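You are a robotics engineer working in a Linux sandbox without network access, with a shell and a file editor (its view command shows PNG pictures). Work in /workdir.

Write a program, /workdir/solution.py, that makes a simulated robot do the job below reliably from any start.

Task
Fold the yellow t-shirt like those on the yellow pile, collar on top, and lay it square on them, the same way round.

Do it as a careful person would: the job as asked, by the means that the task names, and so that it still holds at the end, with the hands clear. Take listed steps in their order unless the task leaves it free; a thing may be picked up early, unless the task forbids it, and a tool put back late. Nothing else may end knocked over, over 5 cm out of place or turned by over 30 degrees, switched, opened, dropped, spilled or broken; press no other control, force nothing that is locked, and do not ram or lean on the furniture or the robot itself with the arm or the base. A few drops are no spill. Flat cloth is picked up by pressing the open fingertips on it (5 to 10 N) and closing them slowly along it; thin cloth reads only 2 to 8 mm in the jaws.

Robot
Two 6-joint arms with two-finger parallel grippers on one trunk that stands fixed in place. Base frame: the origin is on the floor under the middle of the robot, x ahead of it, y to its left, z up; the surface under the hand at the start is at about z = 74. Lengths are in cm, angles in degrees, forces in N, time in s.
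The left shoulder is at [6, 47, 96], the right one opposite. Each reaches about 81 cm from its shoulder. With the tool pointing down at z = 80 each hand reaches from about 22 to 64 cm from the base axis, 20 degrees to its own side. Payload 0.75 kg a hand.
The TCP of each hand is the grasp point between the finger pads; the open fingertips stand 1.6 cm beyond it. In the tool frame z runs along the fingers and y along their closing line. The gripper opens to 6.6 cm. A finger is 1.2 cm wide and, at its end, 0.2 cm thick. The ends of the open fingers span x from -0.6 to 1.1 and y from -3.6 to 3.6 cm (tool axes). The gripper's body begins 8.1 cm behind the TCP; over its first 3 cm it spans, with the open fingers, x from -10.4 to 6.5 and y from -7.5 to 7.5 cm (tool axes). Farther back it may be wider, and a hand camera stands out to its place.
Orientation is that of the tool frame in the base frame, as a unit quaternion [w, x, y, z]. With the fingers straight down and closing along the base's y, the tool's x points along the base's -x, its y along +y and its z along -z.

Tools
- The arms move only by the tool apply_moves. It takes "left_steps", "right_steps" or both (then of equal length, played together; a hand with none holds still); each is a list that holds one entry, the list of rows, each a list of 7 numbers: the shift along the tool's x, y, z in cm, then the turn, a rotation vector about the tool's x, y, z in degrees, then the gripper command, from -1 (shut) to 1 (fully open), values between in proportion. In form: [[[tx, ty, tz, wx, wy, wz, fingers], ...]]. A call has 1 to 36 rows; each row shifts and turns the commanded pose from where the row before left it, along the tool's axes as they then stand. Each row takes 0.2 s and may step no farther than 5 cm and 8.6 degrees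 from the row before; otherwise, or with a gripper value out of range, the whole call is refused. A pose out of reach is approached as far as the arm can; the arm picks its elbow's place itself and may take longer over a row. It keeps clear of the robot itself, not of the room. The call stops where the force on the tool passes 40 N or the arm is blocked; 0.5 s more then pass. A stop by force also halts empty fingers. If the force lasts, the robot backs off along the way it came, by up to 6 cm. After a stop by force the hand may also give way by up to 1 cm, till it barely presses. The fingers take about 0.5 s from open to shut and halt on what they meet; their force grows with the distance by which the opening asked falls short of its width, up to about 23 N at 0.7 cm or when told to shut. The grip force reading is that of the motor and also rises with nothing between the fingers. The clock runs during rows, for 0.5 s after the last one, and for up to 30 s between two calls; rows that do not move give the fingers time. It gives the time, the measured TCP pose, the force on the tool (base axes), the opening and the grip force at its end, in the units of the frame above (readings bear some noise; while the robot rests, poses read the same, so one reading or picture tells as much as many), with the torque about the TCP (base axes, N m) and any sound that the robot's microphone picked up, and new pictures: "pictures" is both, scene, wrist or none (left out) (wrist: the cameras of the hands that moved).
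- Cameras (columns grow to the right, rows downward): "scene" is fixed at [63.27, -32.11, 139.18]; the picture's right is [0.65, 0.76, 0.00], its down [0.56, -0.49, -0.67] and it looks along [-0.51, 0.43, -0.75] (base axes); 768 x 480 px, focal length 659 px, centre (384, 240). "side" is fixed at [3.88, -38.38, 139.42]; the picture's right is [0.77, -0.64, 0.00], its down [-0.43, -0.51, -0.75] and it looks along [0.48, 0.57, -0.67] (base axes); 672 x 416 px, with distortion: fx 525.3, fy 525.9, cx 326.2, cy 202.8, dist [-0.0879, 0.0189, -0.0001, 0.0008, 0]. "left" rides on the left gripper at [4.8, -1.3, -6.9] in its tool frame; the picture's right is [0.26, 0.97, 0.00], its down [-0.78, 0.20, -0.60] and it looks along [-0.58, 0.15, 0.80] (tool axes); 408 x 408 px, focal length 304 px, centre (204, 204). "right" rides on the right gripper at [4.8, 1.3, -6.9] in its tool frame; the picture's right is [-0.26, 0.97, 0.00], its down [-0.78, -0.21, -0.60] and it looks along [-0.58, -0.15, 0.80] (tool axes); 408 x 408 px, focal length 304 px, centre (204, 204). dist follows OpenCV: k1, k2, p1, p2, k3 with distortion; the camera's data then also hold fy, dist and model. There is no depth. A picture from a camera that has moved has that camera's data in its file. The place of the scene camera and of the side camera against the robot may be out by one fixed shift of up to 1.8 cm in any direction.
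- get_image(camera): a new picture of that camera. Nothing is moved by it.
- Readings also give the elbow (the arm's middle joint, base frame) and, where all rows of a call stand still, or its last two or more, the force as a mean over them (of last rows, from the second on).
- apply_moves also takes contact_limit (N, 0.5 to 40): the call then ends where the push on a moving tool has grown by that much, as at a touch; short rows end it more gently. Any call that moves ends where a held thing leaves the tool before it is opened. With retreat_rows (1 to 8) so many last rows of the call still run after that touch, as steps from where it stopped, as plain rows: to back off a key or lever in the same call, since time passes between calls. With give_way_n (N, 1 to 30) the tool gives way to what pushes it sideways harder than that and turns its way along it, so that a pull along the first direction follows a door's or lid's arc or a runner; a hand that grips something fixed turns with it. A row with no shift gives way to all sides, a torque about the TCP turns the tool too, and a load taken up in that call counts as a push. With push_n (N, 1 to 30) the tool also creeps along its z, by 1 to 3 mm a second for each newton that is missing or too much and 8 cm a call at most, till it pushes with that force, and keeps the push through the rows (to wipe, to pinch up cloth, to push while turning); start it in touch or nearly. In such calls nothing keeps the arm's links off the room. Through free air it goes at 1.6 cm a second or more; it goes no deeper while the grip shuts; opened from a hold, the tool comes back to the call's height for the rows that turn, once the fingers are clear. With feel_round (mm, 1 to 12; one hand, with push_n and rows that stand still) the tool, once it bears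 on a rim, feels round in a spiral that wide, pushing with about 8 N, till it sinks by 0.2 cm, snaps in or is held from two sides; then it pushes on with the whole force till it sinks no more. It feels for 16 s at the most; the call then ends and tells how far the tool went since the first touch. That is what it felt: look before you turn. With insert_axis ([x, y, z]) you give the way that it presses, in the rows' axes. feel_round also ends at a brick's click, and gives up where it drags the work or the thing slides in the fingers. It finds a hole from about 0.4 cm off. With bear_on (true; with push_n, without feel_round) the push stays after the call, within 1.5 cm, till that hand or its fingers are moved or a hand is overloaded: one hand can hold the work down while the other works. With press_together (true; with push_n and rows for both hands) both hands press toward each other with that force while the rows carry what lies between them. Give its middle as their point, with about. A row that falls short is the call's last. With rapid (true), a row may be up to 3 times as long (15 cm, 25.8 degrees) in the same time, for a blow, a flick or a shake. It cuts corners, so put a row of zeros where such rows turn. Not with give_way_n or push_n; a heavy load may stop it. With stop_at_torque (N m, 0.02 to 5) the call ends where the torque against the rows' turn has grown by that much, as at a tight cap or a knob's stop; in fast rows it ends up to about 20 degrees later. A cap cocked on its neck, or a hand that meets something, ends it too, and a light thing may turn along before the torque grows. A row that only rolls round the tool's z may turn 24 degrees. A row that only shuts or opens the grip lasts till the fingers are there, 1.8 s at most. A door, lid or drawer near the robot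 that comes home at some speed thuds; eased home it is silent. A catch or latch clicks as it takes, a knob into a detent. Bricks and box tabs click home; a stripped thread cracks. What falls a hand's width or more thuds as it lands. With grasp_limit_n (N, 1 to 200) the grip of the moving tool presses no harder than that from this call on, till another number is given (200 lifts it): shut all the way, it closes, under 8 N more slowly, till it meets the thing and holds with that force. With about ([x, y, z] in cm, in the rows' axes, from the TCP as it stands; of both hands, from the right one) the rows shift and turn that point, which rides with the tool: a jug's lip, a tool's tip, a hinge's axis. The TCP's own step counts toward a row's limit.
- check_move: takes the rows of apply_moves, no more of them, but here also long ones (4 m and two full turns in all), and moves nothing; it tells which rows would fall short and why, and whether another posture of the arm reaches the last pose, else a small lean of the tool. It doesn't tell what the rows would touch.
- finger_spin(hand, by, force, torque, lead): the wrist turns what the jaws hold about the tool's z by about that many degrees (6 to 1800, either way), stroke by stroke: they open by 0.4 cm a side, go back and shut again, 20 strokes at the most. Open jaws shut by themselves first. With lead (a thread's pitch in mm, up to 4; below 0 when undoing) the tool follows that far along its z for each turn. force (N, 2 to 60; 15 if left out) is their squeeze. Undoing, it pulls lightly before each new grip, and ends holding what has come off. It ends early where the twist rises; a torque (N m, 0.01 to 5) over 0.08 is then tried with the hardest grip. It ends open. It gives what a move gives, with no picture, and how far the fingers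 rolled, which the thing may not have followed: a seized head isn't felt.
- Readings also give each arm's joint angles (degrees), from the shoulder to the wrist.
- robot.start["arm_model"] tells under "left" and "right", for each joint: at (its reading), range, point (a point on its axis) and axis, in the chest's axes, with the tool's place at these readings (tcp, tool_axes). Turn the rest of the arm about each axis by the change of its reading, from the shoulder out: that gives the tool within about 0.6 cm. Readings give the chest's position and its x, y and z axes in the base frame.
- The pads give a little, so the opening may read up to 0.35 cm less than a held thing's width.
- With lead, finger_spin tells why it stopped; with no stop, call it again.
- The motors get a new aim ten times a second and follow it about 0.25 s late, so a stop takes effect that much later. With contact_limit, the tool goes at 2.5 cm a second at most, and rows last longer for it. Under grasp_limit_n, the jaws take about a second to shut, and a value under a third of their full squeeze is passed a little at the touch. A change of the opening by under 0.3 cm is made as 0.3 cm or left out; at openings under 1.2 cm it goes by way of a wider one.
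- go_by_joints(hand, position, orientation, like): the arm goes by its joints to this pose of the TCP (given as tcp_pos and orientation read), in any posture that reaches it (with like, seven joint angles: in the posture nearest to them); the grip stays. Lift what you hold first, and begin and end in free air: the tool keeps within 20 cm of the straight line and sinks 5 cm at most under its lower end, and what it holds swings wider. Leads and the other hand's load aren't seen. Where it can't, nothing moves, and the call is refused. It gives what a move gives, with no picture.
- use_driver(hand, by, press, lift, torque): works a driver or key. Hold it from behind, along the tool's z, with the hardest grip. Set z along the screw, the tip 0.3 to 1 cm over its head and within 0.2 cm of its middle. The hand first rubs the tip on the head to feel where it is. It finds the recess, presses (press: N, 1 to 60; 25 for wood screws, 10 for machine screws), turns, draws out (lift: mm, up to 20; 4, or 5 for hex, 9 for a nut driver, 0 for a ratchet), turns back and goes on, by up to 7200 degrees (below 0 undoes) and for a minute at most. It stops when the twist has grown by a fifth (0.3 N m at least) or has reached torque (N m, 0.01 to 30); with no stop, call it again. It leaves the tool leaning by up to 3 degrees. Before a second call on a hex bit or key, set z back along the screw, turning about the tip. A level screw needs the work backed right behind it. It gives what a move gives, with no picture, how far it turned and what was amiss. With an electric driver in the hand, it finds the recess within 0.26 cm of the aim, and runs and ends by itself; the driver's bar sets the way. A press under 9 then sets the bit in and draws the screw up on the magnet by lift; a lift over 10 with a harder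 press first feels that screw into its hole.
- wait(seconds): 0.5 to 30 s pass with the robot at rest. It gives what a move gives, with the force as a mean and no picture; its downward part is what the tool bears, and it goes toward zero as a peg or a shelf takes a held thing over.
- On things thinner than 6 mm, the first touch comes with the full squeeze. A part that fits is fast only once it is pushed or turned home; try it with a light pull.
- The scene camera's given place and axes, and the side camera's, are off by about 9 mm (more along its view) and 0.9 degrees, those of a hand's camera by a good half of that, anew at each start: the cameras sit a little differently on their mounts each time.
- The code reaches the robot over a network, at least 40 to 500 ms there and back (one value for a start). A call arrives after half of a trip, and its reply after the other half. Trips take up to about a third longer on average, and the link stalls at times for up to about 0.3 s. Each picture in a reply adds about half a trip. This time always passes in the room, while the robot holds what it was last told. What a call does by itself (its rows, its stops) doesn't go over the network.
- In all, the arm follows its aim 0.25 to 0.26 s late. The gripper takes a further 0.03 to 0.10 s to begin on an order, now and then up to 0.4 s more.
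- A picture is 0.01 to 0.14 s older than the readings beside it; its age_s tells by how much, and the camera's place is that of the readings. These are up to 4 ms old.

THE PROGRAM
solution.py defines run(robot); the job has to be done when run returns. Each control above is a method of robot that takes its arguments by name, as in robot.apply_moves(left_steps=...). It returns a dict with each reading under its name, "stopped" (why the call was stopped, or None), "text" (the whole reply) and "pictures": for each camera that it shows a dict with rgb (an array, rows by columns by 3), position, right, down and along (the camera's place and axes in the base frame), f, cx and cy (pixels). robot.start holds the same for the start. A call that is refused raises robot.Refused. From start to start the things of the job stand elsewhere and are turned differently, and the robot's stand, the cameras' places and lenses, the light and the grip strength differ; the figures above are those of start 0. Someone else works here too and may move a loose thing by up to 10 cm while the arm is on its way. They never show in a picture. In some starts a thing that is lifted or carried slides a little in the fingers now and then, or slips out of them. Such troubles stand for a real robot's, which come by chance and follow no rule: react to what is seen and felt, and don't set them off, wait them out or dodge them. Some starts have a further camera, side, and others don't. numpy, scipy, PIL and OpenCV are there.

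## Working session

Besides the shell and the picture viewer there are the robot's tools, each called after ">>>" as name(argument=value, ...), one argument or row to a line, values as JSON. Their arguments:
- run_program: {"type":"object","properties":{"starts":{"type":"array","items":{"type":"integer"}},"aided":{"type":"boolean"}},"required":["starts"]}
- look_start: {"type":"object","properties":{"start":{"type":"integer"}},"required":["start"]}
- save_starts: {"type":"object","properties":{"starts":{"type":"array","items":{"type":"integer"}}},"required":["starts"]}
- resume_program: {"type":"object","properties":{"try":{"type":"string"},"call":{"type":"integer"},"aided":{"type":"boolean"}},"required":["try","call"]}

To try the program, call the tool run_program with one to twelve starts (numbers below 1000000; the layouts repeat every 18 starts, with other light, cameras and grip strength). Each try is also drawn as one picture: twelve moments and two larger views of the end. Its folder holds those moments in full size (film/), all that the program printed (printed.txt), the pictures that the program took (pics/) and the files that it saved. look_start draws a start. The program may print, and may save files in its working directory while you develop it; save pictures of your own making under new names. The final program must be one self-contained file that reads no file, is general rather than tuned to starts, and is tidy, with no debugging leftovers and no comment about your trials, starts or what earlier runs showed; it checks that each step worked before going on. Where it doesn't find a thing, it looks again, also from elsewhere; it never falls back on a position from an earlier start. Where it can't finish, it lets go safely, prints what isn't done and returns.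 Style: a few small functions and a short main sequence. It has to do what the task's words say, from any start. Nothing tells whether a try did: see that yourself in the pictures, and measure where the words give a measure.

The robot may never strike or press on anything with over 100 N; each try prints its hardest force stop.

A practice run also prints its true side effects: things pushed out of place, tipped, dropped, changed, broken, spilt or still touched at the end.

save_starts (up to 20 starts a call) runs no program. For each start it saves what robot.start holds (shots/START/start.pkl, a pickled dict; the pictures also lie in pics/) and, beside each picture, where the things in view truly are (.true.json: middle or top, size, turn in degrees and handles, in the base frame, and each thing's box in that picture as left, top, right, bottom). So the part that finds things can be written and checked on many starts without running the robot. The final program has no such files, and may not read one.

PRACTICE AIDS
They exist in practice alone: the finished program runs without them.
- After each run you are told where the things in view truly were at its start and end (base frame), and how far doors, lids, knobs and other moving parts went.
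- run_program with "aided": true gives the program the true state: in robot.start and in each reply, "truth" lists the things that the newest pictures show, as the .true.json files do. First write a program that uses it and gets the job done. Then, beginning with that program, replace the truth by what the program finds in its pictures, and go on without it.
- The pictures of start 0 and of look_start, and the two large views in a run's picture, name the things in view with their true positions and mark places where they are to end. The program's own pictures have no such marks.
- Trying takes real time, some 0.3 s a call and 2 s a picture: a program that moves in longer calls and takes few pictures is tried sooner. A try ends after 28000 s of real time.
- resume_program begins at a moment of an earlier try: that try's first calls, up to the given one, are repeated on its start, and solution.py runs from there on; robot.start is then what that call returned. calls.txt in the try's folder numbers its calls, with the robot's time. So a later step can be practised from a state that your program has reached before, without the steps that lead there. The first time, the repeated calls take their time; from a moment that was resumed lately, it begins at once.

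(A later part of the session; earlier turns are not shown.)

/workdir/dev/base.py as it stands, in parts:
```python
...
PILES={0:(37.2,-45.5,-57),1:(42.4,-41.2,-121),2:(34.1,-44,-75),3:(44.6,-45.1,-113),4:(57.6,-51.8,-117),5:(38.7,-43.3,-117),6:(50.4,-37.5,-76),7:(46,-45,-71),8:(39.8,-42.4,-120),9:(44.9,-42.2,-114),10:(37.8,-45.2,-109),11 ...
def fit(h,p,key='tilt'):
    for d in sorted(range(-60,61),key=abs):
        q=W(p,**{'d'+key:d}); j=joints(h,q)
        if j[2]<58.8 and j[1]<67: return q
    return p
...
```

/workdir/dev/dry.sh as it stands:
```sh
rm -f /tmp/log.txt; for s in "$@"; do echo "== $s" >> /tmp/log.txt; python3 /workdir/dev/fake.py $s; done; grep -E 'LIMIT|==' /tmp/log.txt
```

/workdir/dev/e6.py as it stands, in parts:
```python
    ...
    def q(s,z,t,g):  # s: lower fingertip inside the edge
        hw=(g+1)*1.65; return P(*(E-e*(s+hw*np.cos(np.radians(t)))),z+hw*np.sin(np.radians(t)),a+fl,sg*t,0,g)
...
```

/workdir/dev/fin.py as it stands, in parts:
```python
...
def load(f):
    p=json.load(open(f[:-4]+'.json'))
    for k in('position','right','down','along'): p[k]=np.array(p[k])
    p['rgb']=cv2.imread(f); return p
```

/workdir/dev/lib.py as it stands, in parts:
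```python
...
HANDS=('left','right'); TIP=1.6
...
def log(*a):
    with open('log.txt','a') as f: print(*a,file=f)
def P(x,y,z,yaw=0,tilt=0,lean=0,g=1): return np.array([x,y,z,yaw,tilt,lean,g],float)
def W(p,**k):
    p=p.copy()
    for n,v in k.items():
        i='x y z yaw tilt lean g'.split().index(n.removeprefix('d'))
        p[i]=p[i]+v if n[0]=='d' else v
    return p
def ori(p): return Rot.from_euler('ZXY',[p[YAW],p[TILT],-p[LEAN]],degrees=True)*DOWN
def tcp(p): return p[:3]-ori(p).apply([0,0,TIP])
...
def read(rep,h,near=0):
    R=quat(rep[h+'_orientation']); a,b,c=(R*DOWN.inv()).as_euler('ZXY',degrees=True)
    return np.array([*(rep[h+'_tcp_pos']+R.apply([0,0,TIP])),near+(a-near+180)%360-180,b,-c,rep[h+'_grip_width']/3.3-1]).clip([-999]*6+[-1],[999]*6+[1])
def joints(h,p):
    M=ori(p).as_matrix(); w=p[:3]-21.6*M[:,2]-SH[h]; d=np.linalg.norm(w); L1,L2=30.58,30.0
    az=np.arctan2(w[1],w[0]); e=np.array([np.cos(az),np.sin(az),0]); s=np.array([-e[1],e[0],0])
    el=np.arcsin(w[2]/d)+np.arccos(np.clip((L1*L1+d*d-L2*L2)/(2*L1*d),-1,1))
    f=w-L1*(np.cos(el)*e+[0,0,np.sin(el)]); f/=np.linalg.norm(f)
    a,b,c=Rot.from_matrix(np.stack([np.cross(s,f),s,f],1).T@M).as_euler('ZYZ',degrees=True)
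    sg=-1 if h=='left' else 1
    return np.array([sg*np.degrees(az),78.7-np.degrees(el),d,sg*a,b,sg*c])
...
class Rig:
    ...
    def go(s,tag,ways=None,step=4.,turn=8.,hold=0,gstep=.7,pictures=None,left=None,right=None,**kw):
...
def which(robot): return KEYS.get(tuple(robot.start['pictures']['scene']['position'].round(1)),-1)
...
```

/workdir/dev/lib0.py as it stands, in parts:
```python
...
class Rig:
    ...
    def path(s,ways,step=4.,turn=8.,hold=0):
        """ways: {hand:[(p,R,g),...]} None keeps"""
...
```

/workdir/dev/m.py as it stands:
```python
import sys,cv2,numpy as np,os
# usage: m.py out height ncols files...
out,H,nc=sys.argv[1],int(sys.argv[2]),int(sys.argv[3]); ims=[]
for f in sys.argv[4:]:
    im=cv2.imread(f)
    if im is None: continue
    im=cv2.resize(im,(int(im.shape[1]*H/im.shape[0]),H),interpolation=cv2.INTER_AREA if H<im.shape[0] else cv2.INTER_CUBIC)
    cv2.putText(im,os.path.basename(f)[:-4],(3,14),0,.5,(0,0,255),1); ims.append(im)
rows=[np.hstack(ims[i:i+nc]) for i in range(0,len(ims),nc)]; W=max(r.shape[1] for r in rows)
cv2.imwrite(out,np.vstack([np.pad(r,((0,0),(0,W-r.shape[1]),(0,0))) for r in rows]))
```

View /workdir/runs/008_start9/film.png

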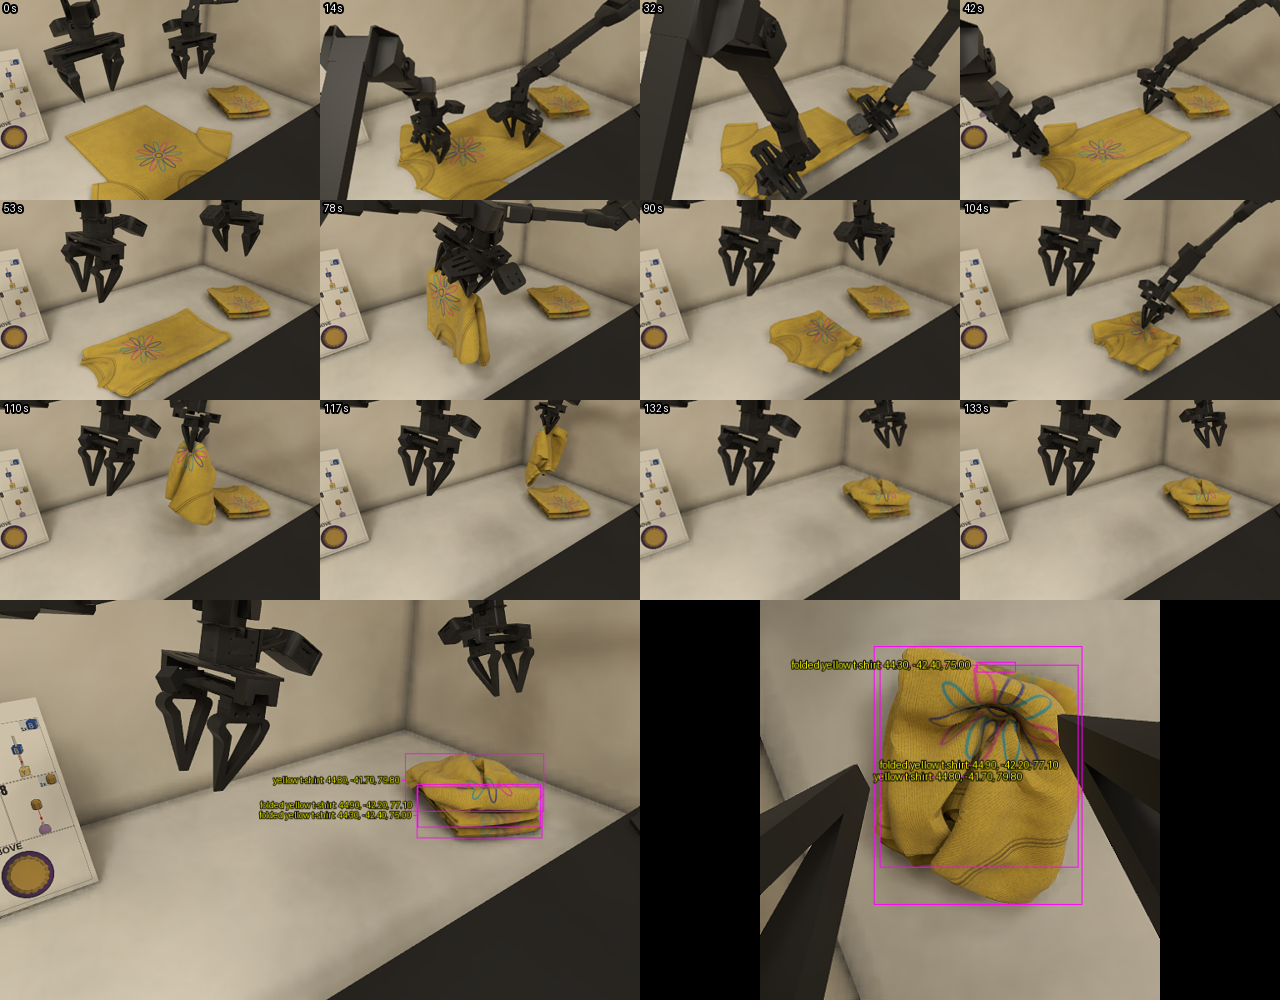

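```bash
cd /workdir && ls runs/008_start9/pics | grep png | tr '\n' ' '; R=runs/008_start9/pics; python3 dev/m.py /tmp/a.png 380 3 $R/024_scene.png $R/022_left.png $R/022_right.png $R/033_scene.png $R/039_left.png $R/039_right.png $R/034_side.png $R/042_side.png
```

```text
000_left.png 000_right.png 000_scene.png 000_side.png 007_scene.png 015_scene.png 023_left.png 023_right.png 024_scene.png 025_side.png 033_scene.png 034_side.png 039_left.png 039_right.png 041_scene.png 042_side.png 047_right.png 051_scene.png 052_side.png 054_scene.png 055_side.png 058_scene.png 059_side.png 061_scene.png 062_side.png 064_scene.png 065_side.png 067_right.png 069_scene.png 070_side.png [ WARN:0@0.016] global loadsave.cpp:275 findDecoder imread_('runs/008_start9/pics/022_left.png'): can't open/read file: check file path/integrity
[ WARN:0@0.016] global loadsave.cpp:275 findDecoder imread_('runs/008_start9/pics/022_right.png'): can't open/read file: check file path/integrity
```

View /tmp/a.png

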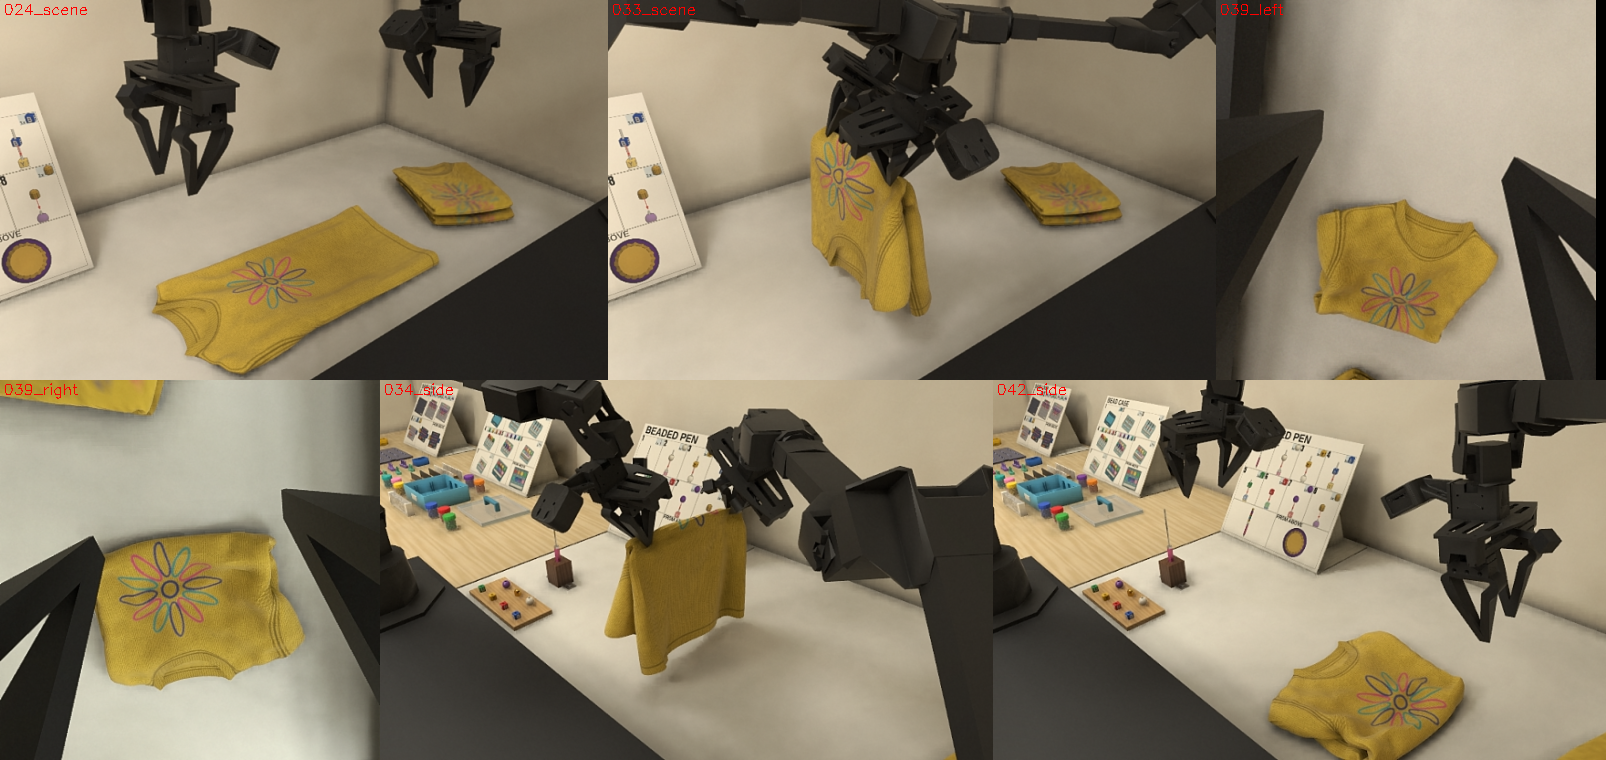

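```bash
cd /workdir
cat dev/ortho.py dev/fin.py; cat > /tmp/look.py <<'E'
import sys; sys.path.insert(0,'/workdir/dev')
from lib import *
import json
from scipy.optimize import differential_evolution as de
CAM={'left':([4.8,-1.3,-6.9],[.26,.97,0],[-.78,.2,-.6],[-.58,.15,.8]),'right':([4.8,1.3,-6.9],[-.26,.97,0],[-.78,-.21,-.6],[-.58,-.15,.8])}
free={}
for h in HANDS:
    ims=[cv2.imread(f'/workdir/shots/{s}/pics/000_{h}.png') for s in range(18)]
    g=np.array([cv2.GaussianBlur(i.max(2),(5,5),0)<70 for i in ims]).mean(0)>.7
    free[h]=~cv2.dilate(g.astype(np.uint8),np.ones((13,13)))
    free[h]=cv2.dilate(g.astype(np.uint8),np.ones((13,13)))==0
cv2.imwrite('/tmp/free.png',np.hstack([free[h] for h in HANDS]).astype(np.uint8)*255)
def cover(h,p,pts):
    R=ori(p); c=tcp(p)+R.apply(CAM[h][0]); M=R.apply(CAM[h][1:]); q=(pts-c)@M.T
    u=(q[:,:2]/np.maximum(q[:,2:],1e-3)*303.6+204); ok=(u>10).all(1)&(u<398).all(1)&(q[:,2]>0)
    ui=u.clip(0,407).astype(int); return ok&free[h][ui[:,1],ui[:,0]],c
def grid(x0,x1,y0,y1): return np.array([(x,y,74) for x in np.arange(x0,x1+1,2.) for y in np.arange(y0,y1+1,2.)])
def search(h,pts,yaw,bx,by):
    def f(v):
        p=P(*v); j=joints(h,p); ok,c=cover(h,p,pts)
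        m=pts.mean(0); ob=np.degrees(np.arctan2(np.hypot(*(c-m)[:2]),c[2]-74))
        return -ok.mean()+.1*max(0,j[2]-56)+.05*max(0,j[4]-112)+.05*max(0,abs(j[5])-150)+.05*max(0,25-j[4])+.003*ob+.002*(c[2]-74)+.02*max(0,abs(j[3])-70)
    r=de(f,[bx,by,(92,122),yaw,(-45,45),(-50,30)],seed=1,maxiter=60,popsize=14,polish=False); p=P(*r.x.round())
    ok,c=cover(h,p,pts); print(h,p,'cover',ok.mean().round(2),'cam',c,'J',joints(h,p))
pts=grid(18,68,-28,28)
for yaw in[(-45,45),(-135,-45)]: search('left',pts,yaw,(22,55),(14,40))
for yaw in[(-45,45),(45,135)]: search('right',pts,yaw,(22,55),(-40,-14))
for yaw in[(-45,45),(-135,-45),(45,135)]: search('right',grid(22,72,-64,-24),yaw,(24,55),(-60,-20))
E
python3 /tmp/look.py
```

```text
import pickle,cv2,numpy as np,json,glob,sys
def project(p,P):
    d=np.asarray(P,float)-p['position']
    z=d@p['along']; x=d@p['right']/z; y=d@p['down']/z
    if 'dist' in p and p['dist'] is not None:
        k1,k2,p1,p2,k3=p['dist']; r=x*x+y*y; g=1+k1*r+k2*r*r+k3*r**3
        x,y=x*g+2*p1*x*y+p2*(r+2*x*x), y*g+p1*(r+2*y*y)+2*p2*x*y
    return np.stack([p['cx']+p['f']*x,p['cy']+p.get('fy',p['f'])*y],-1),z
def ortho(p,z=74.2,s=4,xr=(5,95),yr=(-75,60)):
    X,Y=np.meshgrid(np.arange(xr[1],xr[0],-1/s),np.arange(yr[1],yr[0],-1/s),indexing='ij')
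    uv,d=project(p,np.stack([X,Y,np.full_like(X,z)],-1)); uv[d<1]=-9
    return cv2.remap(np.ascontiguousarray(p['rgb']),uv[...,0].astype('f'),uv[...,1].astype('f'),cv2.INTER_LINEAR)
def truth(s):
    T={}
    for f in glob.glob(f'shots/{s}/pics/*.true.json'):
        for t in json.load(open(f))['things']: T[(t['name'],tuple(t['centre']))]=t
    return list(T.values())
if __name__=='__main__':
    rows=[]
    for s in map(int,sys.argv[1:]):
        d=pickle.load(open(f'shots/{s}/start.pkl','rb')); ims=[]
        for c in ['scene','side','left','right']:
            im=ortho(d['pictures'][c],s=3)
            px=lambda P:(int((60-P[1])*3),int((95-P[0])*3))
            for t in truth(s):
                if 'corners' in t:
                    for P in t['corners']+[t['neck']]: cv2.circle(im,px(P),2,(255,0,0),-1)
            ims.append(im)
        rows.append(np.hstack(ims))
    cv2.imwrite('dev/o.png',np.vstack(rows)[:,:,::-1])
import sys,glob,json,cv2,numpy as np,os
sys.path.insert(0,'/workdir/dev')
from ortho import ortho
def load(f):
    p=json.load(open(f[:-4]+'.json'))
    for k in('position','right','down','along'): p[k]=np.array(p[k])
    p['rgb']=cv2.imread(f); return p
left [ 29.  30. 116.  -4. -39. -11.   1.] cover 0.97 cam [ 26.3  35.  124. ] J [  8.1 -13.3  46.2  41.2 107.1  10.7]
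left [  23.   29.  121. -100.   17.   -3.    1.] cover 0.99 cam [ 20.   33.9 129. ] J [ 59.5 -20.4  50.2 -16.  111.3 -47.1]
right [ 30. -34. 116.   3.  42. -12.   1.] cover 0.99 cam [ 27.4 -39.4 123.8] J [ -1.7 -11.9  46.1  43.4 112.4   3.3]
right [ 25. -33. 121. 102. -17.   3.   1.] cover 0.99 cam [ 22.5 -38.9 128.5] J [ 41.6 -26.2  48.9  -5.9 106.  -63.3]
right [ 26. -37. 110.  13.  -8. -10.   1.] cover 0.96 cam [ 22.3 -35.2 118.9] J [ 30.8 -16.7  44.1  -4.7 110.8  17.3]
right [ 27. -42. 121. -95.  30. -30.   1.] cover 0.96 cam [ 23.3 -41.8 130.1] J [-24.7 -39.7  42.9  38.6  98.5  74.9]
right [ 28. -48. 121. 102. -16. -24.   1.] cover 0.95 cam [ 24.4 -49.7 130. ] J [ 23.5 -30.   46.9 -28.  107.2 -86.5]
```

```bash
cd /workdir && sed -i '/^for yaw in/d' /tmp/look.py && cat >> /tmp/look.py <<'E'
for p in [P(27,24,116,-95,12,-6),P(30,22,114,-90,10,-12),P(30,20,114,-90,8,-15),P(32,24,112,-90,8,-8),P(30,26,116,-90,12,-6)]:
    ok,c=cover('left',p,pts); print(p,ok.mean().round(2),c,joints('left',p))
for p in [P(32,-42,110,0,0,-18),P(34,-44,112,0,0,-22),P(36,-36,112,90,-6,-26),P(34,-30,112,90,-8,-32)]:
    ok,c=cover('right',p,grid(22,72,-64,-24)); print(p,ok.mean().round(2),c,joints('right',p))
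E
python3 /tmp/look.py; python3 - <<'E'
import json,glob
for t in json.load(open('/workdir/shots/14/pics/000_scene.true.json'))['things']:
    if 'shirt' in t['name']: print(t)
E
```

```text
[ 27.  24. 116. -95.  12.  -6.   1.] 0.95 [ 24.2  28.1 124.5] [ 56.7  -8.2  50.7 -13.8 107.2 -42.2]
[ 30.  22. 114. -90.  10. -12.   1.] 0.93 [ 27.1  24.9 122.9] [ 55.4   2.4  52.8 -16.1 111.3 -38.9]
[ 30.  20. 114. -90.   8. -15.   1.] 0.93 [ 27.4  22.4 123.2] [ 57.1   8.8  54.8 -16.5 117.  -38.4]
[ 32.  24. 112. -90.   8.  -8.   1.] 0.92 [ 29.4  27.6 120.8] [ 48.5  -0.8  50.9 -11.6 104.2 -43.8]
[ 30.  26. 116. -90.  12.  -6.   1.] 0.94 [ 26.9  29.9 124.5] [ 50.   -7.   51.  -13.6 106.9 -43.8]
[ 32. -42. 110.   0.   0. -18.   1.] 0.92 [ 30.1 -40.7 119.6] [  8.7  -5.   47.8   3.  115.7   9.6]
[ 34. -44. 112.   0.   0. -22.   1.] 0.89 [ 32.7 -42.7 121.7] [  4.8   1.7  51.1   2.1 123.9   5.6]
[ 36. -36. 112.  90.  -6. -26.   1.] 0.73 [ 33.7 -36.6 121.6] [ 36.2  -1.7  49.5 -25.7 109.5 -59.1]
[ 34. -30. 112.  90.  -8. -32.   1.] 0.73 [ 31.4 -29.6 121.5] [ 48.2   4.9  51.2 -29.5 116.5 -48.9]
{'name': 'yellow t-shirt', 'centre': [41.7, 2.0, 74.2], 'corners': [[65.7, -13.5, 74.2], [63.9, 19.8, 74.2], [28.9, 26.6, 74.3], [31.5, -23.8, 74.3]], 'top_z': 74.8, 'own_corners': [[65.7, -13.5, 74.2], [63.9, 19.8, 74.2], [28.9, 26.6, 74.3], [31.5, -23.8, 74.3]], 'lies_open': 1.0, 'neck': [21.4, 0.9, 74.2], 'box': [105, 274, 533, 480]}
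{'name': 'folded yellow t-shirt', 'centre': [37.1, -38.7, 77.1], 'size': [18.9, 22.9, 2.1], 'yaw': -88.0, 'tilt': 0, 'foot_top_z': [76.1, 78.2], 'box': [468, 220, 635, 303]}
```

```bash
cd /workdir && cat > dev/e7.py <<'E'
def piles(r,tag):
    log('   PILE',tag,[(t['centre'],t['yaw']) for t in r.truth if t['name'].startswith('folded')])
def run(robot):
    r=Rig(robot); k=which(robot)
    def both(p,**kw): r.go('look',left=p,right=p*[1,-1,1,-1,-1,1,1],**kw)
    LK=P(28,24,115,-92,11,-8)
    both(LK,hold=2,pictures='both')
    both(P(42,20,100,-90,0,-25),hold=2,pictures='wrist')
    both(P(50,18,86,-90,-20,20),hold=2,pictures='wrist')
    both(LK,hold=2,pictures='wrist')
    both(P(29,28,112,0,-30,-12),hold=2,pictures='wrist')
    both(LK,hold=2,pictures='wrist')
    r.go('plook',right=P(31,-40,110,5,0,-14),hold=2,pictures='wrist'); piles(r,'start')
    x,y,yw=PILES[k]; a=yw+90; C=np.array([x,y]); d=np.array([np.cos(np.radians(a)),np.sin(np.radians(a))]); n=np.array([-d[1],d[0]])
    def see(tag):
        p=r.p['right']; r.go('up',right=[W(p,z=88),P(31,-40,108,5,0,-14)],hold=1,pictures='wrist'); piles(r,tag)
        t=[t for t in r.truth if t['name'].startswith('folded') and t['centre'][2]>76]
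        if t:
            a=t[0]['yaw']+90; a=(a+90)%180-90; d=np.array([np.cos(np.radians(a)),np.sin(np.radians(a))]); return np.array(t[0]['centre'][:2]),a,d,np.array([-d[1],d[0]])
    mode={1:.4,8:.8,12:1.3,13:.6,0:.6,3:.3}.get(k)
    if mode:
        for mv,rot,off in(((12,-5),0,0),((-12,5),0,0),((10,0),-15,4)):
            p=P(*(C+off*n),78.2-mode,a,0,0,1 if k else -1)
            r.go('above',right=[W(p,z=88),W(p,z=81)],hold=1); r.go('press',right=p,step=.8,hold=2)
            r.go('slide',right=W(p,dx=mv[0],dy=mv[1],dyaw=rot),step=1.5,hold=2)
            C,a,d,n=see(f'slide {mv} {rot} {off}')
    else:
        z={2:75,7:74.8,14:75.3,16:75,4:75,11:75}[k]
        def push(u,half,L,turn,yaw):
            p=fit('right',P(*(C-u*(half+2.5)),z,yaw),'lean'); r.go('above',right=[W(p,z=88),W(p,z=82),p],step=3,hold=1)
            ws=[]; q=p.copy(); c=C.copy(); v=u.copy()
            ws.append(W(p,dx=1.9*u[0],dy=1.9*u[1]))
            for i in range(8):
                v=Rot.from_euler('z',turn/8,degrees=True).apply([*v,0])[:2]; c=c+v*L/8
                ws.append(fit('right',P(*(c-v*(half+.6)),z,yaw+turn*(i+1)/8),'lean'))
            r.go('push',right=ws,step=1.6,hold=1); r.go('back',right=W(ws[-1],dx=-2*v[0],dy=-2*v[1])); log('   want',c,a+turn-90)
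        if k in(4,11):
            push(-d,11.45,15,0,a); C,a,d,n=see('far side')
            push(n,9.45,8,0,a+90); C,a,d,n=see('right side')
        else:
            push(d,11.45,14,-20 if a>0 else 0,a); C,a,d,n=see('near side')
            push(n,9.45,12,-20,a+90); C,a,d,n=see('right side')
            push(-n,9.45,12,0,a+90); C,a,d,n=see('left side')
E
cat dev/lib.py dev/base.py dev/e7.py > solution.py; cat dev/fake.py
```

```text
import pickle,json,glob,sys,numpy as np,importlib.util,os,copy
from scipy.spatial.transform import Rotation as Rot
class Fake:
    class Refused(Exception): pass
    def __init__(s,n):
        s.start=pickle.load(open(f'/workdir/shots/{n}/start.pkl','rb'))
        s.start['truth']=json.load(open(f'/workdir/shots/{n}/pics/000_scene.true.json'))['things']
        s.st=dict(s.start)
    def apply_moves(s,left_steps=None,right_steps=None,**kw):
        d=dict(s.st)
        for h,rows in(('left',left_steps),('right',right_steps)):
            if not rows: continue
            q=d[h+'_orientation']; R=Rot.from_quat([*q[1:],q[0]]); p=np.array(d[h+'_tcp_pos'])
            assert len(rows[0])<=36
            for r in rows[0]:
                assert np.linalg.norm(r[:3])<=5 and np.linalg.norm(r[3:6])<=8.6 and abs(r[6])<=1,r
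                p=p+R.apply(r[:3]); R=R*Rot.from_rotvec(r[3:6],degrees=True)
            q=R.as_quat(); d[h+'_orientation']=[q[3],*q[:3]]; d[h+'_tcp_pos']=list(p); n=len(rows[0])
        d['time_s']+=n*.2+.5; s.st=d; return d
    def get_image(s,camera): return s.st
if __name__=='__main__':
    sp=importlib.util.spec_from_file_location('s','/workdir/solution.py'); m=importlib.util.module_from_spec(sp); sp.loader.exec_module(m)
    os.chdir('/tmp')
    for n in sys.argv[1:]: m.run(Fake(int(n)))
```

```bash
cd /workdir && sed -i "s/^    def see(tag):/    def see(tag,keep=(C,a,d,n)):/; s/^    mode={1:.4/        return keep\n    mode={1:.4/" dev/e7.py && cat dev/lib.py dev/base.py dev/e7.py > solution.py; sh dev/dry.sh 1 8 12 0 3 2 7 14 4 11 2>&1 | cut -c1-150
```

```text
== 1
== 8
== 12
== 0
== 3
== 2
== 7
== 14
== 4
== 11
```

>>> run_program(
  starts=[1,8,12,3,2,7,14,4],
  aided=true,
)

```text
start 1: the program ran to its end; ended at 58 s after 19 calls; force stops 0; side effects: club pile was pushed out of place; picture: runs/009_start1/film.png
truly, at the start (base frame, cm): yellow t-shirt middle [41.7, 2.0, 74.2], its own corners (two of the hem, then the upper outer ends) [[65.7, -13.5, 74.2], [63.9, 19.8, 74.2], [28.9, 26.6, 74.3], [31.5, -23.8, 74.3]], the middle of its top edge [21.4, 0.9, 74.2], 100% lying open; letter cube middle [26.1, 37.8, 75.6], turned -86.0 degrees; round bead middle [30.5, 40.2, 75.7], turned -74.0 degrees; folded yellow t-shirt middle [42.4, -41.2, 77.1], turned -121.0 degrees; beadable pen middle [40.8, 45.0, 83.0], turned -90.0 degrees; folded yellow t-shirt middle [41.7, -41.4, 75.0], turned -124.0 degrees; letter cube middle [26.1, 42.6, 75.6], turned -90.0 degrees; end ball middle [30.5, 45.0, 75.7], turned -90.0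 degrees; pin board middle [28.3, 45.0, 74.7], turned -90.0 degrees; letter cube middle [26.1, 47.4, 75.6], turned -94.0 degrees; round bead middle [30.5, 49.8, 75.7], turned -82.0 degrees; letter cube middle [26.1, 52.2, 75.6], turned -98.0 degrees
truly, at the end (base frame, cm): yellow t-shirt middle [41.7, 2.0, 74.2], its own corners (two of the hem, then the upper outer ends) [[65.7, -13.5, 74.2], [63.9, 19.8, 74.2], [28.9, 26.6, 74.3], [31.5, -23.8, 74.3]], the middle of its top edge [21.4, 0.9, 74.2], 100% lying open; folded yellow t-shirt middle [41.4, -40.6, 75.0], turned -126.0 degrees; folded yellow t-shirt middle [47.2, -38.8, 77.1], turned -141.0 degrees; letter cube middle [26.1, 37.8, 75.6], turned -86.0 degrees; round bead middle [30.5, 40.2, 75.7], turned -74.0 degrees; beadable pen middle [40.8, 45.0, 83.0], turned -90.0 degrees

start 8: the program ran to its end; ended at 56 s after 19 calls; force stops 0; side effects: club pile was pushed out of place; picture: runs/009_start8/film.png
truly, at the start (base frame, cm): yellow t-shirt middle [41.7, 2.0, 74.2], its own corners (two of the hem, then the upper outer ends) [[65.7, -13.5, 74.2], [63.9, 19.8, 74.2], [28.9, 26.6, 74.3], [31.5, -23.8, 74.3]], the middle of its top edge [21.4, 0.9, 74.2], 100% lying open; letter cube middle [26.1, 37.8, 75.6], turned -86.0 degrees; round bead middle [30.5, 40.2, 75.7], turned -74.0 degrees; letter cube middle [26.1, 42.6, 75.6], turned -90.0 degrees
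truly, at the end (base frame, cm): yellow t-shirt middle [41.7, 2.0, 74.2], its own corners (two of the hem, then the upper outer ends) [[65.7, -13.5, 74.2], [63.9, 19.8, 74.2], [28.9, 26.6, 74.3], [31.5, -23.8, 74.3]], the middle of its top edge [21.4, 0.9, 74.2], 100% lying open; folded yellow t-shirt middle [47.4, -40.9, 77.1], turned -133.0 degrees; folded yellow t-shirt middle [47.2, -41.4, 75.0], turned -135.0 degrees; letter cube middle [26.1, 37.8, 75.6], turned -86.0 degrees; round bead middle [30.5, 40.2, 75.7], turned -74.0 degrees; beadable pen middle [40.8, 45.0, 83.0], turned -90.0 degrees

start 12: the program ran to its end; ended at 55 s after 19 calls; force stops 0; side effects: club pile was pushed out of place; club pile was pushed out of place; picture: runs/009_start12/film.png
truly, at the start (base frame, cm): yellow t-shirt middle [41.7, 2.0, 74.2], its own corners (two of the hem, then the upper outer ends) [[65.7, -13.5, 74.2], [63.9, 19.8, 74.2], [28.9, 26.6, 74.3], [31.5, -23.8, 74.3]], the middle of its top edge [21.4, 0.9, 74.2], 100% lying open; letter cube middle [26.1, 37.8, 75.6], turned -86.0 degrees; round bead middle [30.5, 40.2, 75.7], turned -74.0 degrees; beadable pen middle [40.8, 45.0, 83.0], turned -90.0 degrees; letter cube middle [26.1, 42.6, 75.6], turned -90.0 degrees; folded yellow t-shirt middle [41.6, -41.2, 77.1], turned -82.0 degrees; pin board middle [28.3, 45.0, 74.7], turned -90.0 degrees; folded yellow t-shirt middle [41.8, -41.4, 75.0], turned -84.0 degrees; round bead middle [30.5, 49.8, 75.7], turned -82.0 degrees
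truly, at the end (base frame, cm): yellow t-shirt middle [41.7, 2.0, 74.2], its own corners (two of the hem, then the upper outer ends) [[65.7, -13.5, 74.2], [63.9, 19.8, 74.2], [28.9, 26.6, 74.3], [31.5, -23.8, 74.3]], the middle of its top edge [21.4, 0.9, 74.2], 100% lying open; folded yellow t-shirt middle [43.2, -37.5, 75.0], turned -100.0 degrees; folded yellow t-shirt middle [49.9, -40.2, 77.1], turned -99.0 degrees; letter cube middle [26.1, 37.8, 75.6], turned -86.0 degrees; round bead middle [30.5, 40.2, 75.7], turned -74.0 degrees; beadable pen middle [40.8, 45.0, 83.0], turned -90.0 degrees; letter cube middle [26.1, 42.6, 75.6], turned -90.0 degrees

start 3: the program ran to its end; ended at 57 s after 19 calls; force stops 0; side effects: none; picture: runs/009_start3/film.png
truly, at the start (base frame, cm): yellow t-shirt middle [41.7, -3.0, 74.2], its own corners (two of the hem, then the upper outer ends) [[65.7, -18.5, 74.2], [63.9, 14.8, 74.2], [28.9, 21.6, 74.3], [31.5, -28.8, 74.3]], the middle of its top edge [21.4, -4.1, 74.2], 100% lying open; folded yellow t-shirt middle [44.6, -45.1, 77.1], turned -113.0 degrees; folded yellow t-shirt middle [44.0, -45.3, 75.0], turned -115.0 degrees; letter cube middle [26.1, 32.8, 75.6], turned -86.0 degrees; round bead middle [30.5, 35.2, 75.7], turned -74.0 degrees; letter cube middle [26.1, 37.6, 75.6], turned -90.0 degrees; beadable pen middle [40.8, 40.0, 83.0], turned -90.0 degrees; end ball middle [30.5, 40.0, 75.7], turned -90.0 degrees; pin board middle [28.3, 40.0, 74.7], turned -90.0 degrees
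truly, at the end (base frame, cm): yellow t-shirt middle [41.7, -3.0, 74.2], its own corners (two of the hem, then the upper outer ends) [[65.7, -18.5, 74.2], [63.9, 14.8, 74.2], [28.9, 21.6, 74.3], [31.5, -28.8, 74.3]], the middle of its top edge [21.4, -4.1, 74.2], 100% lying open; folded yellow t-shirt middle [45.1, -40.6, 77.1], turned -133.0 degrees; folded yellow t-shirt middle [44.4, -43.9, 75.0], turned -114.0 degrees; letter cube middle [26.1, 32.8, 75.6], turned -86.0 degrees; beadable pen middle [40.8, 40.0, 83.0], turned -90.0 degrees; end ball middle [30.5, 40.0, 75.7], turned -90.0 degrees; letter cube middle [26.1, 42.4, 75.6], turned -94.0 degrees; pin board middle [28.3, 40.0, 74.7], turned -90.0 degrees

start 2: the program ran to its end; ended at 63 s after 22 calls; force stops 0; side effects: none; picture: runs/009_start2/film.png
truly, at the start (base frame, cm): yellow t-shirt middle [41.7, 2.0, 74.2], its own corners (two of the hem, then the upper outer ends) [[65.7, -13.4, 74.2], [63.9, 19.8, 74.2], [28.9, 26.6, 74.3], [31.5, -23.8, 74.3]], the middle of its top edge [21.4, 0.9, 74.2], 100% lying open; letter cube middle [26.1, 37.8, 75.6], turned -86.0 degrees; round bead middle [30.5, 40.2, 75.7], turned -74.0 degrees; beadable pen middle [40.8, 45.0, 83.0], turned -90.0 degrees; folded yellow t-shirt middle [34.1, -44.0, 77.1], turned -75.0 degrees; letter cube middle [26.1, 42.6, 75.6], turned -90.0 degrees; end ball middle [30.5, 45.0, 75.7], turned -90.0 degrees; folded yellow t-shirt middle [34.3, -44.3, 75.0], turned -77.0 degrees; pin board middle [28.3, 45.0, 74.7], turned -90.0 degrees; letter cube middle [26.1, 47.4, 75.6], turned -94.0 degrees; round bead middle [30.5, 49.8, 75.7], turned -82.0 degrees
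truly, at the end (base frame, cm): yellow t-shirt middle [41.7, 2.0, 74.2], its own corners (two of the hem, then the upper outer ends) [[65.7, -13.4, 74.2], [63.9, 19.8, 74.2], [28.9, 26.6, 74.3], [31.5, -23.8, 74.3]], the middle of its top edge [21.4, 0.9, 74.2], 100% lying open; folded yellow t-shirt middle [34.1, -44.0, 77.1], turned -75.0 degrees; folded yellow t-shirt middle [34.3, -44.3, 75.0], turned -77.0 degrees; letter cube middle [26.1, 37.8, 75.6], turned -86.0 degrees; round bead middle [30.5, 40.2, 75.7], turned -74.0 degrees; beadable pen middle [40.8, 45.0, 83.0], turned -90.0 degrees; letter cube middle [26.1, 42.6, 75.6], turned -90.0 degrees

start 7: the program ran to its end; ended at 62 s after 19 calls; force stops 0; side effects: club pile was pushed out of place; picture: runs/009_start7/film.png
truly, at the start (base frame, cm): yellow t-shirt middle [41.7, 2.0, 74.2], its own corners (two of the hem, then the upper outer ends) [[65.7, -13.5, 74.2], [63.9, 19.8, 74.2], [28.9, 26.6, 74.3], [31.5, -23.8, 74.3]], the middle of its top edge [21.4, 0.9, 74.2], 100% lying open; beadable pen middle [40.8, 45.0, 83.0], turned -90.0 degrees; end ball middle [30.5, 45.0, 75.7], turned -90.0 degrees; pin board middle [28.3, 45.0, 74.7], turned -90.0 degrees; round bead middle [30.5, 49.8, 75.7], turned -82.0 degrees; leaflet middle [74.2, 41.5, 87.3], turned -90.0 degrees; letter cube middle [26.1, 52.2, 75.6], turned -98.0 degrees
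truly, at the end (base frame, cm): yellow t-shirt middle [41.7, 2.0, 74.2], its own corners (two of the hem, then the upper outer ends) [[65.7, -13.5, 74.2], [63.9, 19.8, 74.2], [28.9, 26.6, 74.3], [31.5, -23.8, 74.3]], the middle of its top edge [21.4, 0.9, 74.2], 100% lying open; beadable pen middle [40.8, 45.0, 83.0], turned -90.0 degrees

start 14: the program ran to its end; ended at 61 s after 19 calls; force stops 0; side effects: club pile was pushed out of place; picture: runs/009_start14/film.png
truly, at the start (base frame, cm): yellow t-shirt middle [41.7, 2.0, 74.2], its own corners (two of the hem, then the upper outer ends) [[65.7, -13.5, 74.2], [63.9, 19.8, 74.2], [28.9, 26.6, 74.3], [31.5, -23.8, 74.3]], the middle of its top edge [21.4, 0.9, 74.2], 100% lying open; letter cube middle [26.1, 37.8, 75.6], turned -86.0 degrees; round bead middle [30.5, 40.2, 75.7], turned -74.0 degrees; beadable pen middle [40.8, 45.0, 83.0], turned -90.0 degrees; letter cube middle [26.1, 42.6, 75.6], turned -90.0 degrees; end ball middle [30.5, 45.0, 75.7], turned -90.0 degrees; pin board middle [28.3, 45.0, 74.7], turned -90.0 degrees; letter cube middle [26.1, 47.4, 75.6], turned -94.0 degrees; round bead middle [30.5, 49.8, 75.7], turned -82.0 degrees; letter cube middle [26.1, 52.2, 75.6], turned -98.0 degrees; folded yellow t-shirt middle [37.1, -38.7, 77.1], turned -88.0 degrees
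truly, at the end (base frame, cm): yellow t-shirt middle [41.7, 2.0, 74.2], its own corners (two of the hem, then the upper outer ends) [[65.7, -13.5, 74.2], [63.9, 19.8, 74.2], [28.9, 26.6, 74.3], [31.5, -23.8, 74.3]], the middle of its top edge [21.4, 0.9, 74.2], 100% lying open; folded yellow t-shirt middle [49.1, -40.7, 77.1], turned -117.0 degrees; folded yellow t-shirt middle [48.7, -39.8, 75.0], turned -117.0 degrees; letter cube middle [26.1, 37.8, 75.6], turned -86.0 degrees; round bead middle [30.5, 40.2, 75.7], turned -74.0 degrees; beadable pen middle [40.8, 45.0, 83.0], turned -90.0 degrees

start 4: the program ran to its end; ended at 49 s after 15 calls; force stops 0; side effects: club pile was pushed out of place; picture: runs/009_start4/film.png
truly, at the start (base frame, cm): yellow t-shirt middle [46.7, -8.0, 74.2], its own corners (two of the hem, then the upper outer ends) [[70.7, -23.4, 74.2], [68.9, 9.8, 74.2], [33.9, 16.6, 74.3], [36.5, -33.8, 74.3]], the middle of its top edge [26.4, -9.1, 74.2], 100% lying open; letter cube middle [31.1, 27.8, 75.6], turned -86.0 degrees; round bead middle [35.5, 30.2, 75.7], turned -74.0 degrees; letter cube middle [31.1, 32.6, 75.6], turned -90.0 degrees; folded yellow t-shirt middle [57.6, -51.8, 77.1], turned -117.0 degrees; folded yellow t-shirt middle [56.9, -52.0, 75.0], turned -119.0 degrees; end ball middle [35.5, 35.0, 75.7], turned -90.0 degrees
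truly, at the end (base frame, cm): yellow t-shirt middle [46.7, -7.8, 74.3], its own corners (two of the hem, then the upper outer ends) [[70.6, -23.5, 74.2], [68.9, 9.8, 74.2], [33.9, 16.6, 74.3], [37.7, -27.9, 75.2]], the middle of its top edge [26.4, -9.1, 74.2], 100% lying open; folded yellow t-shirt middle [44.9, -37.3, 77.1], turned -106.0 degrees; folded yellow t-shirt middle [45.8, -39.0, 75.0], turned -108.0 degrees; letter cube middle [31.1, 27.8, 75.6], turned -86.0 degrees; round bead middle [35.5, 30.2, 75.7], turned -74.0 degrees; letter cube middle [31.1, 32.6, 75.6], turned -90.0 degrees; beadable pen middle [45.8, 35.0, 83.0], turned -90.0 degrees; end ball middle [35.5, 35.0, 75.7], turned -90.0 degrees; letter cube middle [31.1, 37.4, 75.6], turned -94.0 degrees; pin board middle [33.3, 35.0, 74.7], turned -90.0 degrees; round bead middle [35.5, 39.8, 75.7], turned -82.0 degrees
```

```bash
cd /workdir; for s in 1 8 12 3 2 7 14 4; do echo == $s; grep -E "PILE|want|press|slide|push|\['" runs/009_start$s/log.txt | sed -E 's/ t=[0-9.]+//; s/ r \[[^]]*\]//' | cut -c1-130; done
```

```text
== 1
   PILE start [([42.4, -41.2, 77.1], -121.0), ([41.7, -41.4, 75.0], -124.0)]
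  9 press   off [ 0.2  0.3  0.4  0.   0.9 -0.4] F [0.2 0.5 4.5] w 6.6 
 10 slide   off [-0.2  0.7  0.   0.   0.7 -0.5] F [-6.9  1.4  2. ] w 6.6 
   PILE slide (12, -5) 0 0 [([45.4, -43.2, 75.0], -117.0), ([49.5, -44.4, 77.1], -111.0)]
 13 press   off [ 0.3  0.3  0.4  0.1  0.9 -0.1] F [ 0.9 -0.2  2.4] w 6.6 
 14 slide   off [ 0.4  0.   0.  -0.2  0.6 -0.4] F [ 3.7 -0.2  1.3] w 6.6 
   PILE slide (-12, 5) 0 0 [([40.6, -40.9, 77.1], -117.0), ([40.1, -41.1, 75.0], -121.0)]
 17 press   off [ 0.4  0.3  0.4 -0.1  0.9 -0.1] F [-0.6 -0.2  1.8] w 6.6 
 18 slide   off [-0.2  0.5  0.2  0.3  0.4 -0.5] F [-6.9 -0.2  1.4] w 6.6 
   PILE slide (10, 0) -15 4 [([41.4, -40.6, 75.0], -126.0), ([47.2, -38.8, 77.1], -141.0)]
== 8
   PILE start [([39.8, -42.4, 77.1], -120.0), ([39.1, -42.6, 75.0], -122.0)]
  9 press   off [ 0.3  0.3  0.4 -0.2  0.8 -0.1] F [-0.2  0.1  5.2] w 6.6 
 10 slide   off [-0.3  1.   0.3 -0.3  0.6 -1. ] F [-7.7  1.2  6.7] w 6.6 
   PILE slide (12, -5) 0 0 [([50.9, -46.6, 77.1], -118.0), ([50.0, -46.8, 75.0], -121.0)]
 13 press   off [ 0.3  0.5  0.4 -0.4  0.9 -0.2] F [ 0.3 -0.7  6.2] w 6.6 
 14 slide   off [0.8 0.  0.2 0.3 0.9 0.4] F [ 6.1 -1.2  6.4] w 6.6 
   PILE slide (-12, 5) 0 0 [([39.3, -42.1, 77.1], -120.0), ([39.4, -42.4, 75.0], -122.0)]
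 17 press   off [ 0.4  0.2  0.4 -0.1  0.9 -0.1] F [-0.6 -0.1  4.9] w 6.6 
 18 slide   off [-0.4  0.7  0.2  0.2  0.1 -1.2] F [-8.1 -1.   9.1] w 6.6 
   PILE slide (10, 0) -15 4 [([47.4, -40.9, 77.1], -133.0), ([47.2, -41.4, 75.0], -135.0)]
== 12
   PILE start [([41.6, -41.2, 77.1], -82.0), ([41.8, -41.4, 75.0], -84.0)]
  9 press   off [0.3 0.4 0.7 0.8 0.9 0.5] F [-2.1 -0.8 10.2] w 6.6 
 10 slide   off [-0.1  1.3  0.7  1.4  1.4  0.3] F [-7.   2.3  9. ] w 6.6 
   PILE slide (12, -5) 0 0 [([45.8, -43.2, 75.0], -86.0), ([52.9, -45.3, 77.1], -85.0)]
 13 press   off [0.3 0.3 0.7 0.4 0.6 0.4] F [-0.9 -0.9  9.3] w 6.6 
 14 slide   off [ 1.1 -0.2  0.7 -1.5  0.8  1.5] F [ 6.3 -1.1  9. ] w 6.56 
   PILE slide (-12, 5) 0 0 [([41.5, -40.8, 77.1], -85.0), ([34.5, -38.8, 75.0], -86.0)]
 17 press   off [0.3 0.3 0.7 0.2 0.8 0.5] F [-0.9 -1.  10.9] w 6.6 
 18 slide   off [-0.2  0.9  0.7  1.7  1.  -0.1] F [-7.6 -1.4 10.2] w 6.6 
   PILE slide (10, 0) -15 4 [([43.2, -37.5, 75.0], -100.0), ([49.9, -40.2, 77.1], -99.0)]
== 3
   PILE start [([44.6, -45.1, 77.1], -113.0), ([44.0, -45.3, 75.0], -115.0)]
  9 press   off [ 0.3  0.3  0.5 -0.1  0.9  0.2] F [0.7 0.2 1.3] w 6.6 
 10 slide   off [-0.2  0.7  0.3  0.3  0.7 -0.5] F [-5.   0.   1.6] w 6.6 
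   PILE slide (12, -5) 0 0 [([46.8, -45.9, 75.0], -123.0), ([51.6, -47.0, 77.1], -133.0)]
 13 press   off [ 0.3  0.2  0.3 -0.1  0.9 -0.3] F [0.5 0.4 1. ] w 6.6 
 14 slide   off [ 0.3  0.   0.  -0.5  0.6 -0.5] F [5.1 0.9 0.1] w 6.6 
   PILE slide (-12, 5) 0 0 [([42.3, -42.4, 77.1], -111.0), ([43.7, -44.4, 75.0], -110.0)]
 17 press   off [ 0.3  0.2  0.6 -0.2  0.7  0.2] F [ 0.8 -0.6  1.7] w 6.6 
 18 slide   off [-0.3  0.4  0.1  0.4  0.2 -0.4] F [-4.2 -0.6  1.3] w 6.6 
   PILE slide (10, 0) -15 4 [([45.1, -40.6, 77.1], -133.0), ([44.4, -43.9, 75.0], -114.0)]
== 2
   PILE start [([34.1, -44.0, 77.1], -75.0), ([34.3, -44.3, 75.0], -77.0)]
 12 push    off [-0.3  0.1  7.   0.3  0.7 -0.3] F [-3.   0.4  1. ] w 6.6 
   want [ 48.  -43.1] -95
   PILE near side [([34.1, -44.0, 77.1], -75.0), ([34.3, -44.3, 75.0], -77.0)]
 16 push    off [-0.1  0.2  6.7 -0.2  0.7  0.6] F [ 2.7 -0.1 -1.1] w 6.6 
   want [ 33.3 -32.1] -95.0
   PILE right side [([34.1, -44.0, 77.1], -75.0), ([34.3, -44.3, 75.0], -77.0)]
 20 push    off [-0.3  0.3  6.9  0.3 -0.1  0.5] F [-2.3  0.5  0. ] w 6.6 
   want [ 37.2 -55.6] -75.0
   PILE left side [([34.1, -44.0, 77.1], -75.0), ([34.3, -44.3, 75.0], -77.0)]
== 7
   PILE start [([46.0, -45.0, 77.1], -71.0), ([46.2, -45.5, 75.0], -74.0)]
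  9 push    off [-0.4  0.3 -0.2 -0.1  1.  -0.4] F [-4.5 -0.6  2.1] w 6.6 
   want [ 59.8 -43.1] -91
   PILE near side [([59.9, -44.0, 77.1], -92.0), ([59.4, -44.8, 75.0], -93.0)]
 13 push    off [-0.1  0.1 -0.2  0.2  0.8  0.5] F [-6.7 -0.6  2. ] w 6.6 
   want [ 62.6 -32.4] -112.0
   PILE right side []
 17 push    off [-0.3  0.5 -0.1 -0.  -0.1  0.9] F [-3.4 -1.2  0.1] w 6.6 
   want [ 49.9 -56.3] -71
   PILE left side []
== 14
   PILE start [([37.1, -38.7, 77.1], -88.0), ([37.0, -39.5, 75.0], -91.0)]
  9 push    off [-0.4  0.4  0.2  0.7  0.6 -0.4] F [-2.8 -0.3  3.1] w 6.61 
   want [ 50.8 -40.9] -108
   PILE near side [([50.5, -40.8, 77.1], -102.0), ([49.8, -42.0, 75.0], -103.0)]
 13 push    off [-0.2 -0.1  0.1  0.   0.4  0.6] F [-3.8 -0.9  0.7] w 6.61 
   want [ 55.2 -29.8] -122.0
   PILE right side [([54.6, -29.7, 77.1], -117.0), ([53.8, -29.8, 75.0], -117.0)]
 17 push    off [-0.5  0.6 -1.1  0.1  1.4 -0.3] F [ 5.2  2.7 -2.9] w 6.61 
   want [ 49.2 -40.4] -117.0
   PILE left side [([49.1, -40.7, 77.1], -117.0), ([48.7, -39.8, 75.0], -117.0)]
== 4
   PILE start [([57.6, -51.8, 77.1], -117.0)]
  9 push    off [ 0.2 -0.2 -0.4  0.2  0.3 -0.4] F [ 6.9 -2.4  2.6] w 6.6 
   want [ 44.2 -45. ] -117
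   PILE far side [([42.8, -45.5, 77.1], -112.0), ([43.7, -46.2, 75.0], -115.0)]
 13 push    off [-0.1  0.   0.1 -0.   0.3  0.4] F [-4.1 -1.9  3.3] w 6.6 
   want [ 45.8 -38.1] -112.0
   PILE right side [([44.9, -37.3, 77.1], -106.0), ([45.8, -39.0, 75.0], -108.0)]
```

```bash
cd /workdir && grep -E "\['" runs/009_start2/log.txt | cut -c1-520 | head -4; python3 - <<'E'
s=open('/workdir/dev/e7.py').read()
a=s.index("    both(LK,hold=2,pictures='both')"); b=s.index("    r.go('plook'")
s=s[:a]+s[b:]
a=s.index("    mode={"); b=s.index("        def push")
s=s[:a]+"    if 1:\n        z=75\n"+s[b:]
a=s.index("        if k in(4,11)")
s=s[:a]+'''        C0=C.copy()
        push(d,11.45,13,0,a); C,a,d,n=see('near side'); robot.wait(seconds=5)
        push(-d,11.45,(C-C0)@d,0,a); C,a,d,n=see('far side')
'''
open('/workdir/dev/e8.py','w').write(s)
E
cat dev/lib.py dev/base.py dev/e8.py > solution.py
```

```text
(no output)
```

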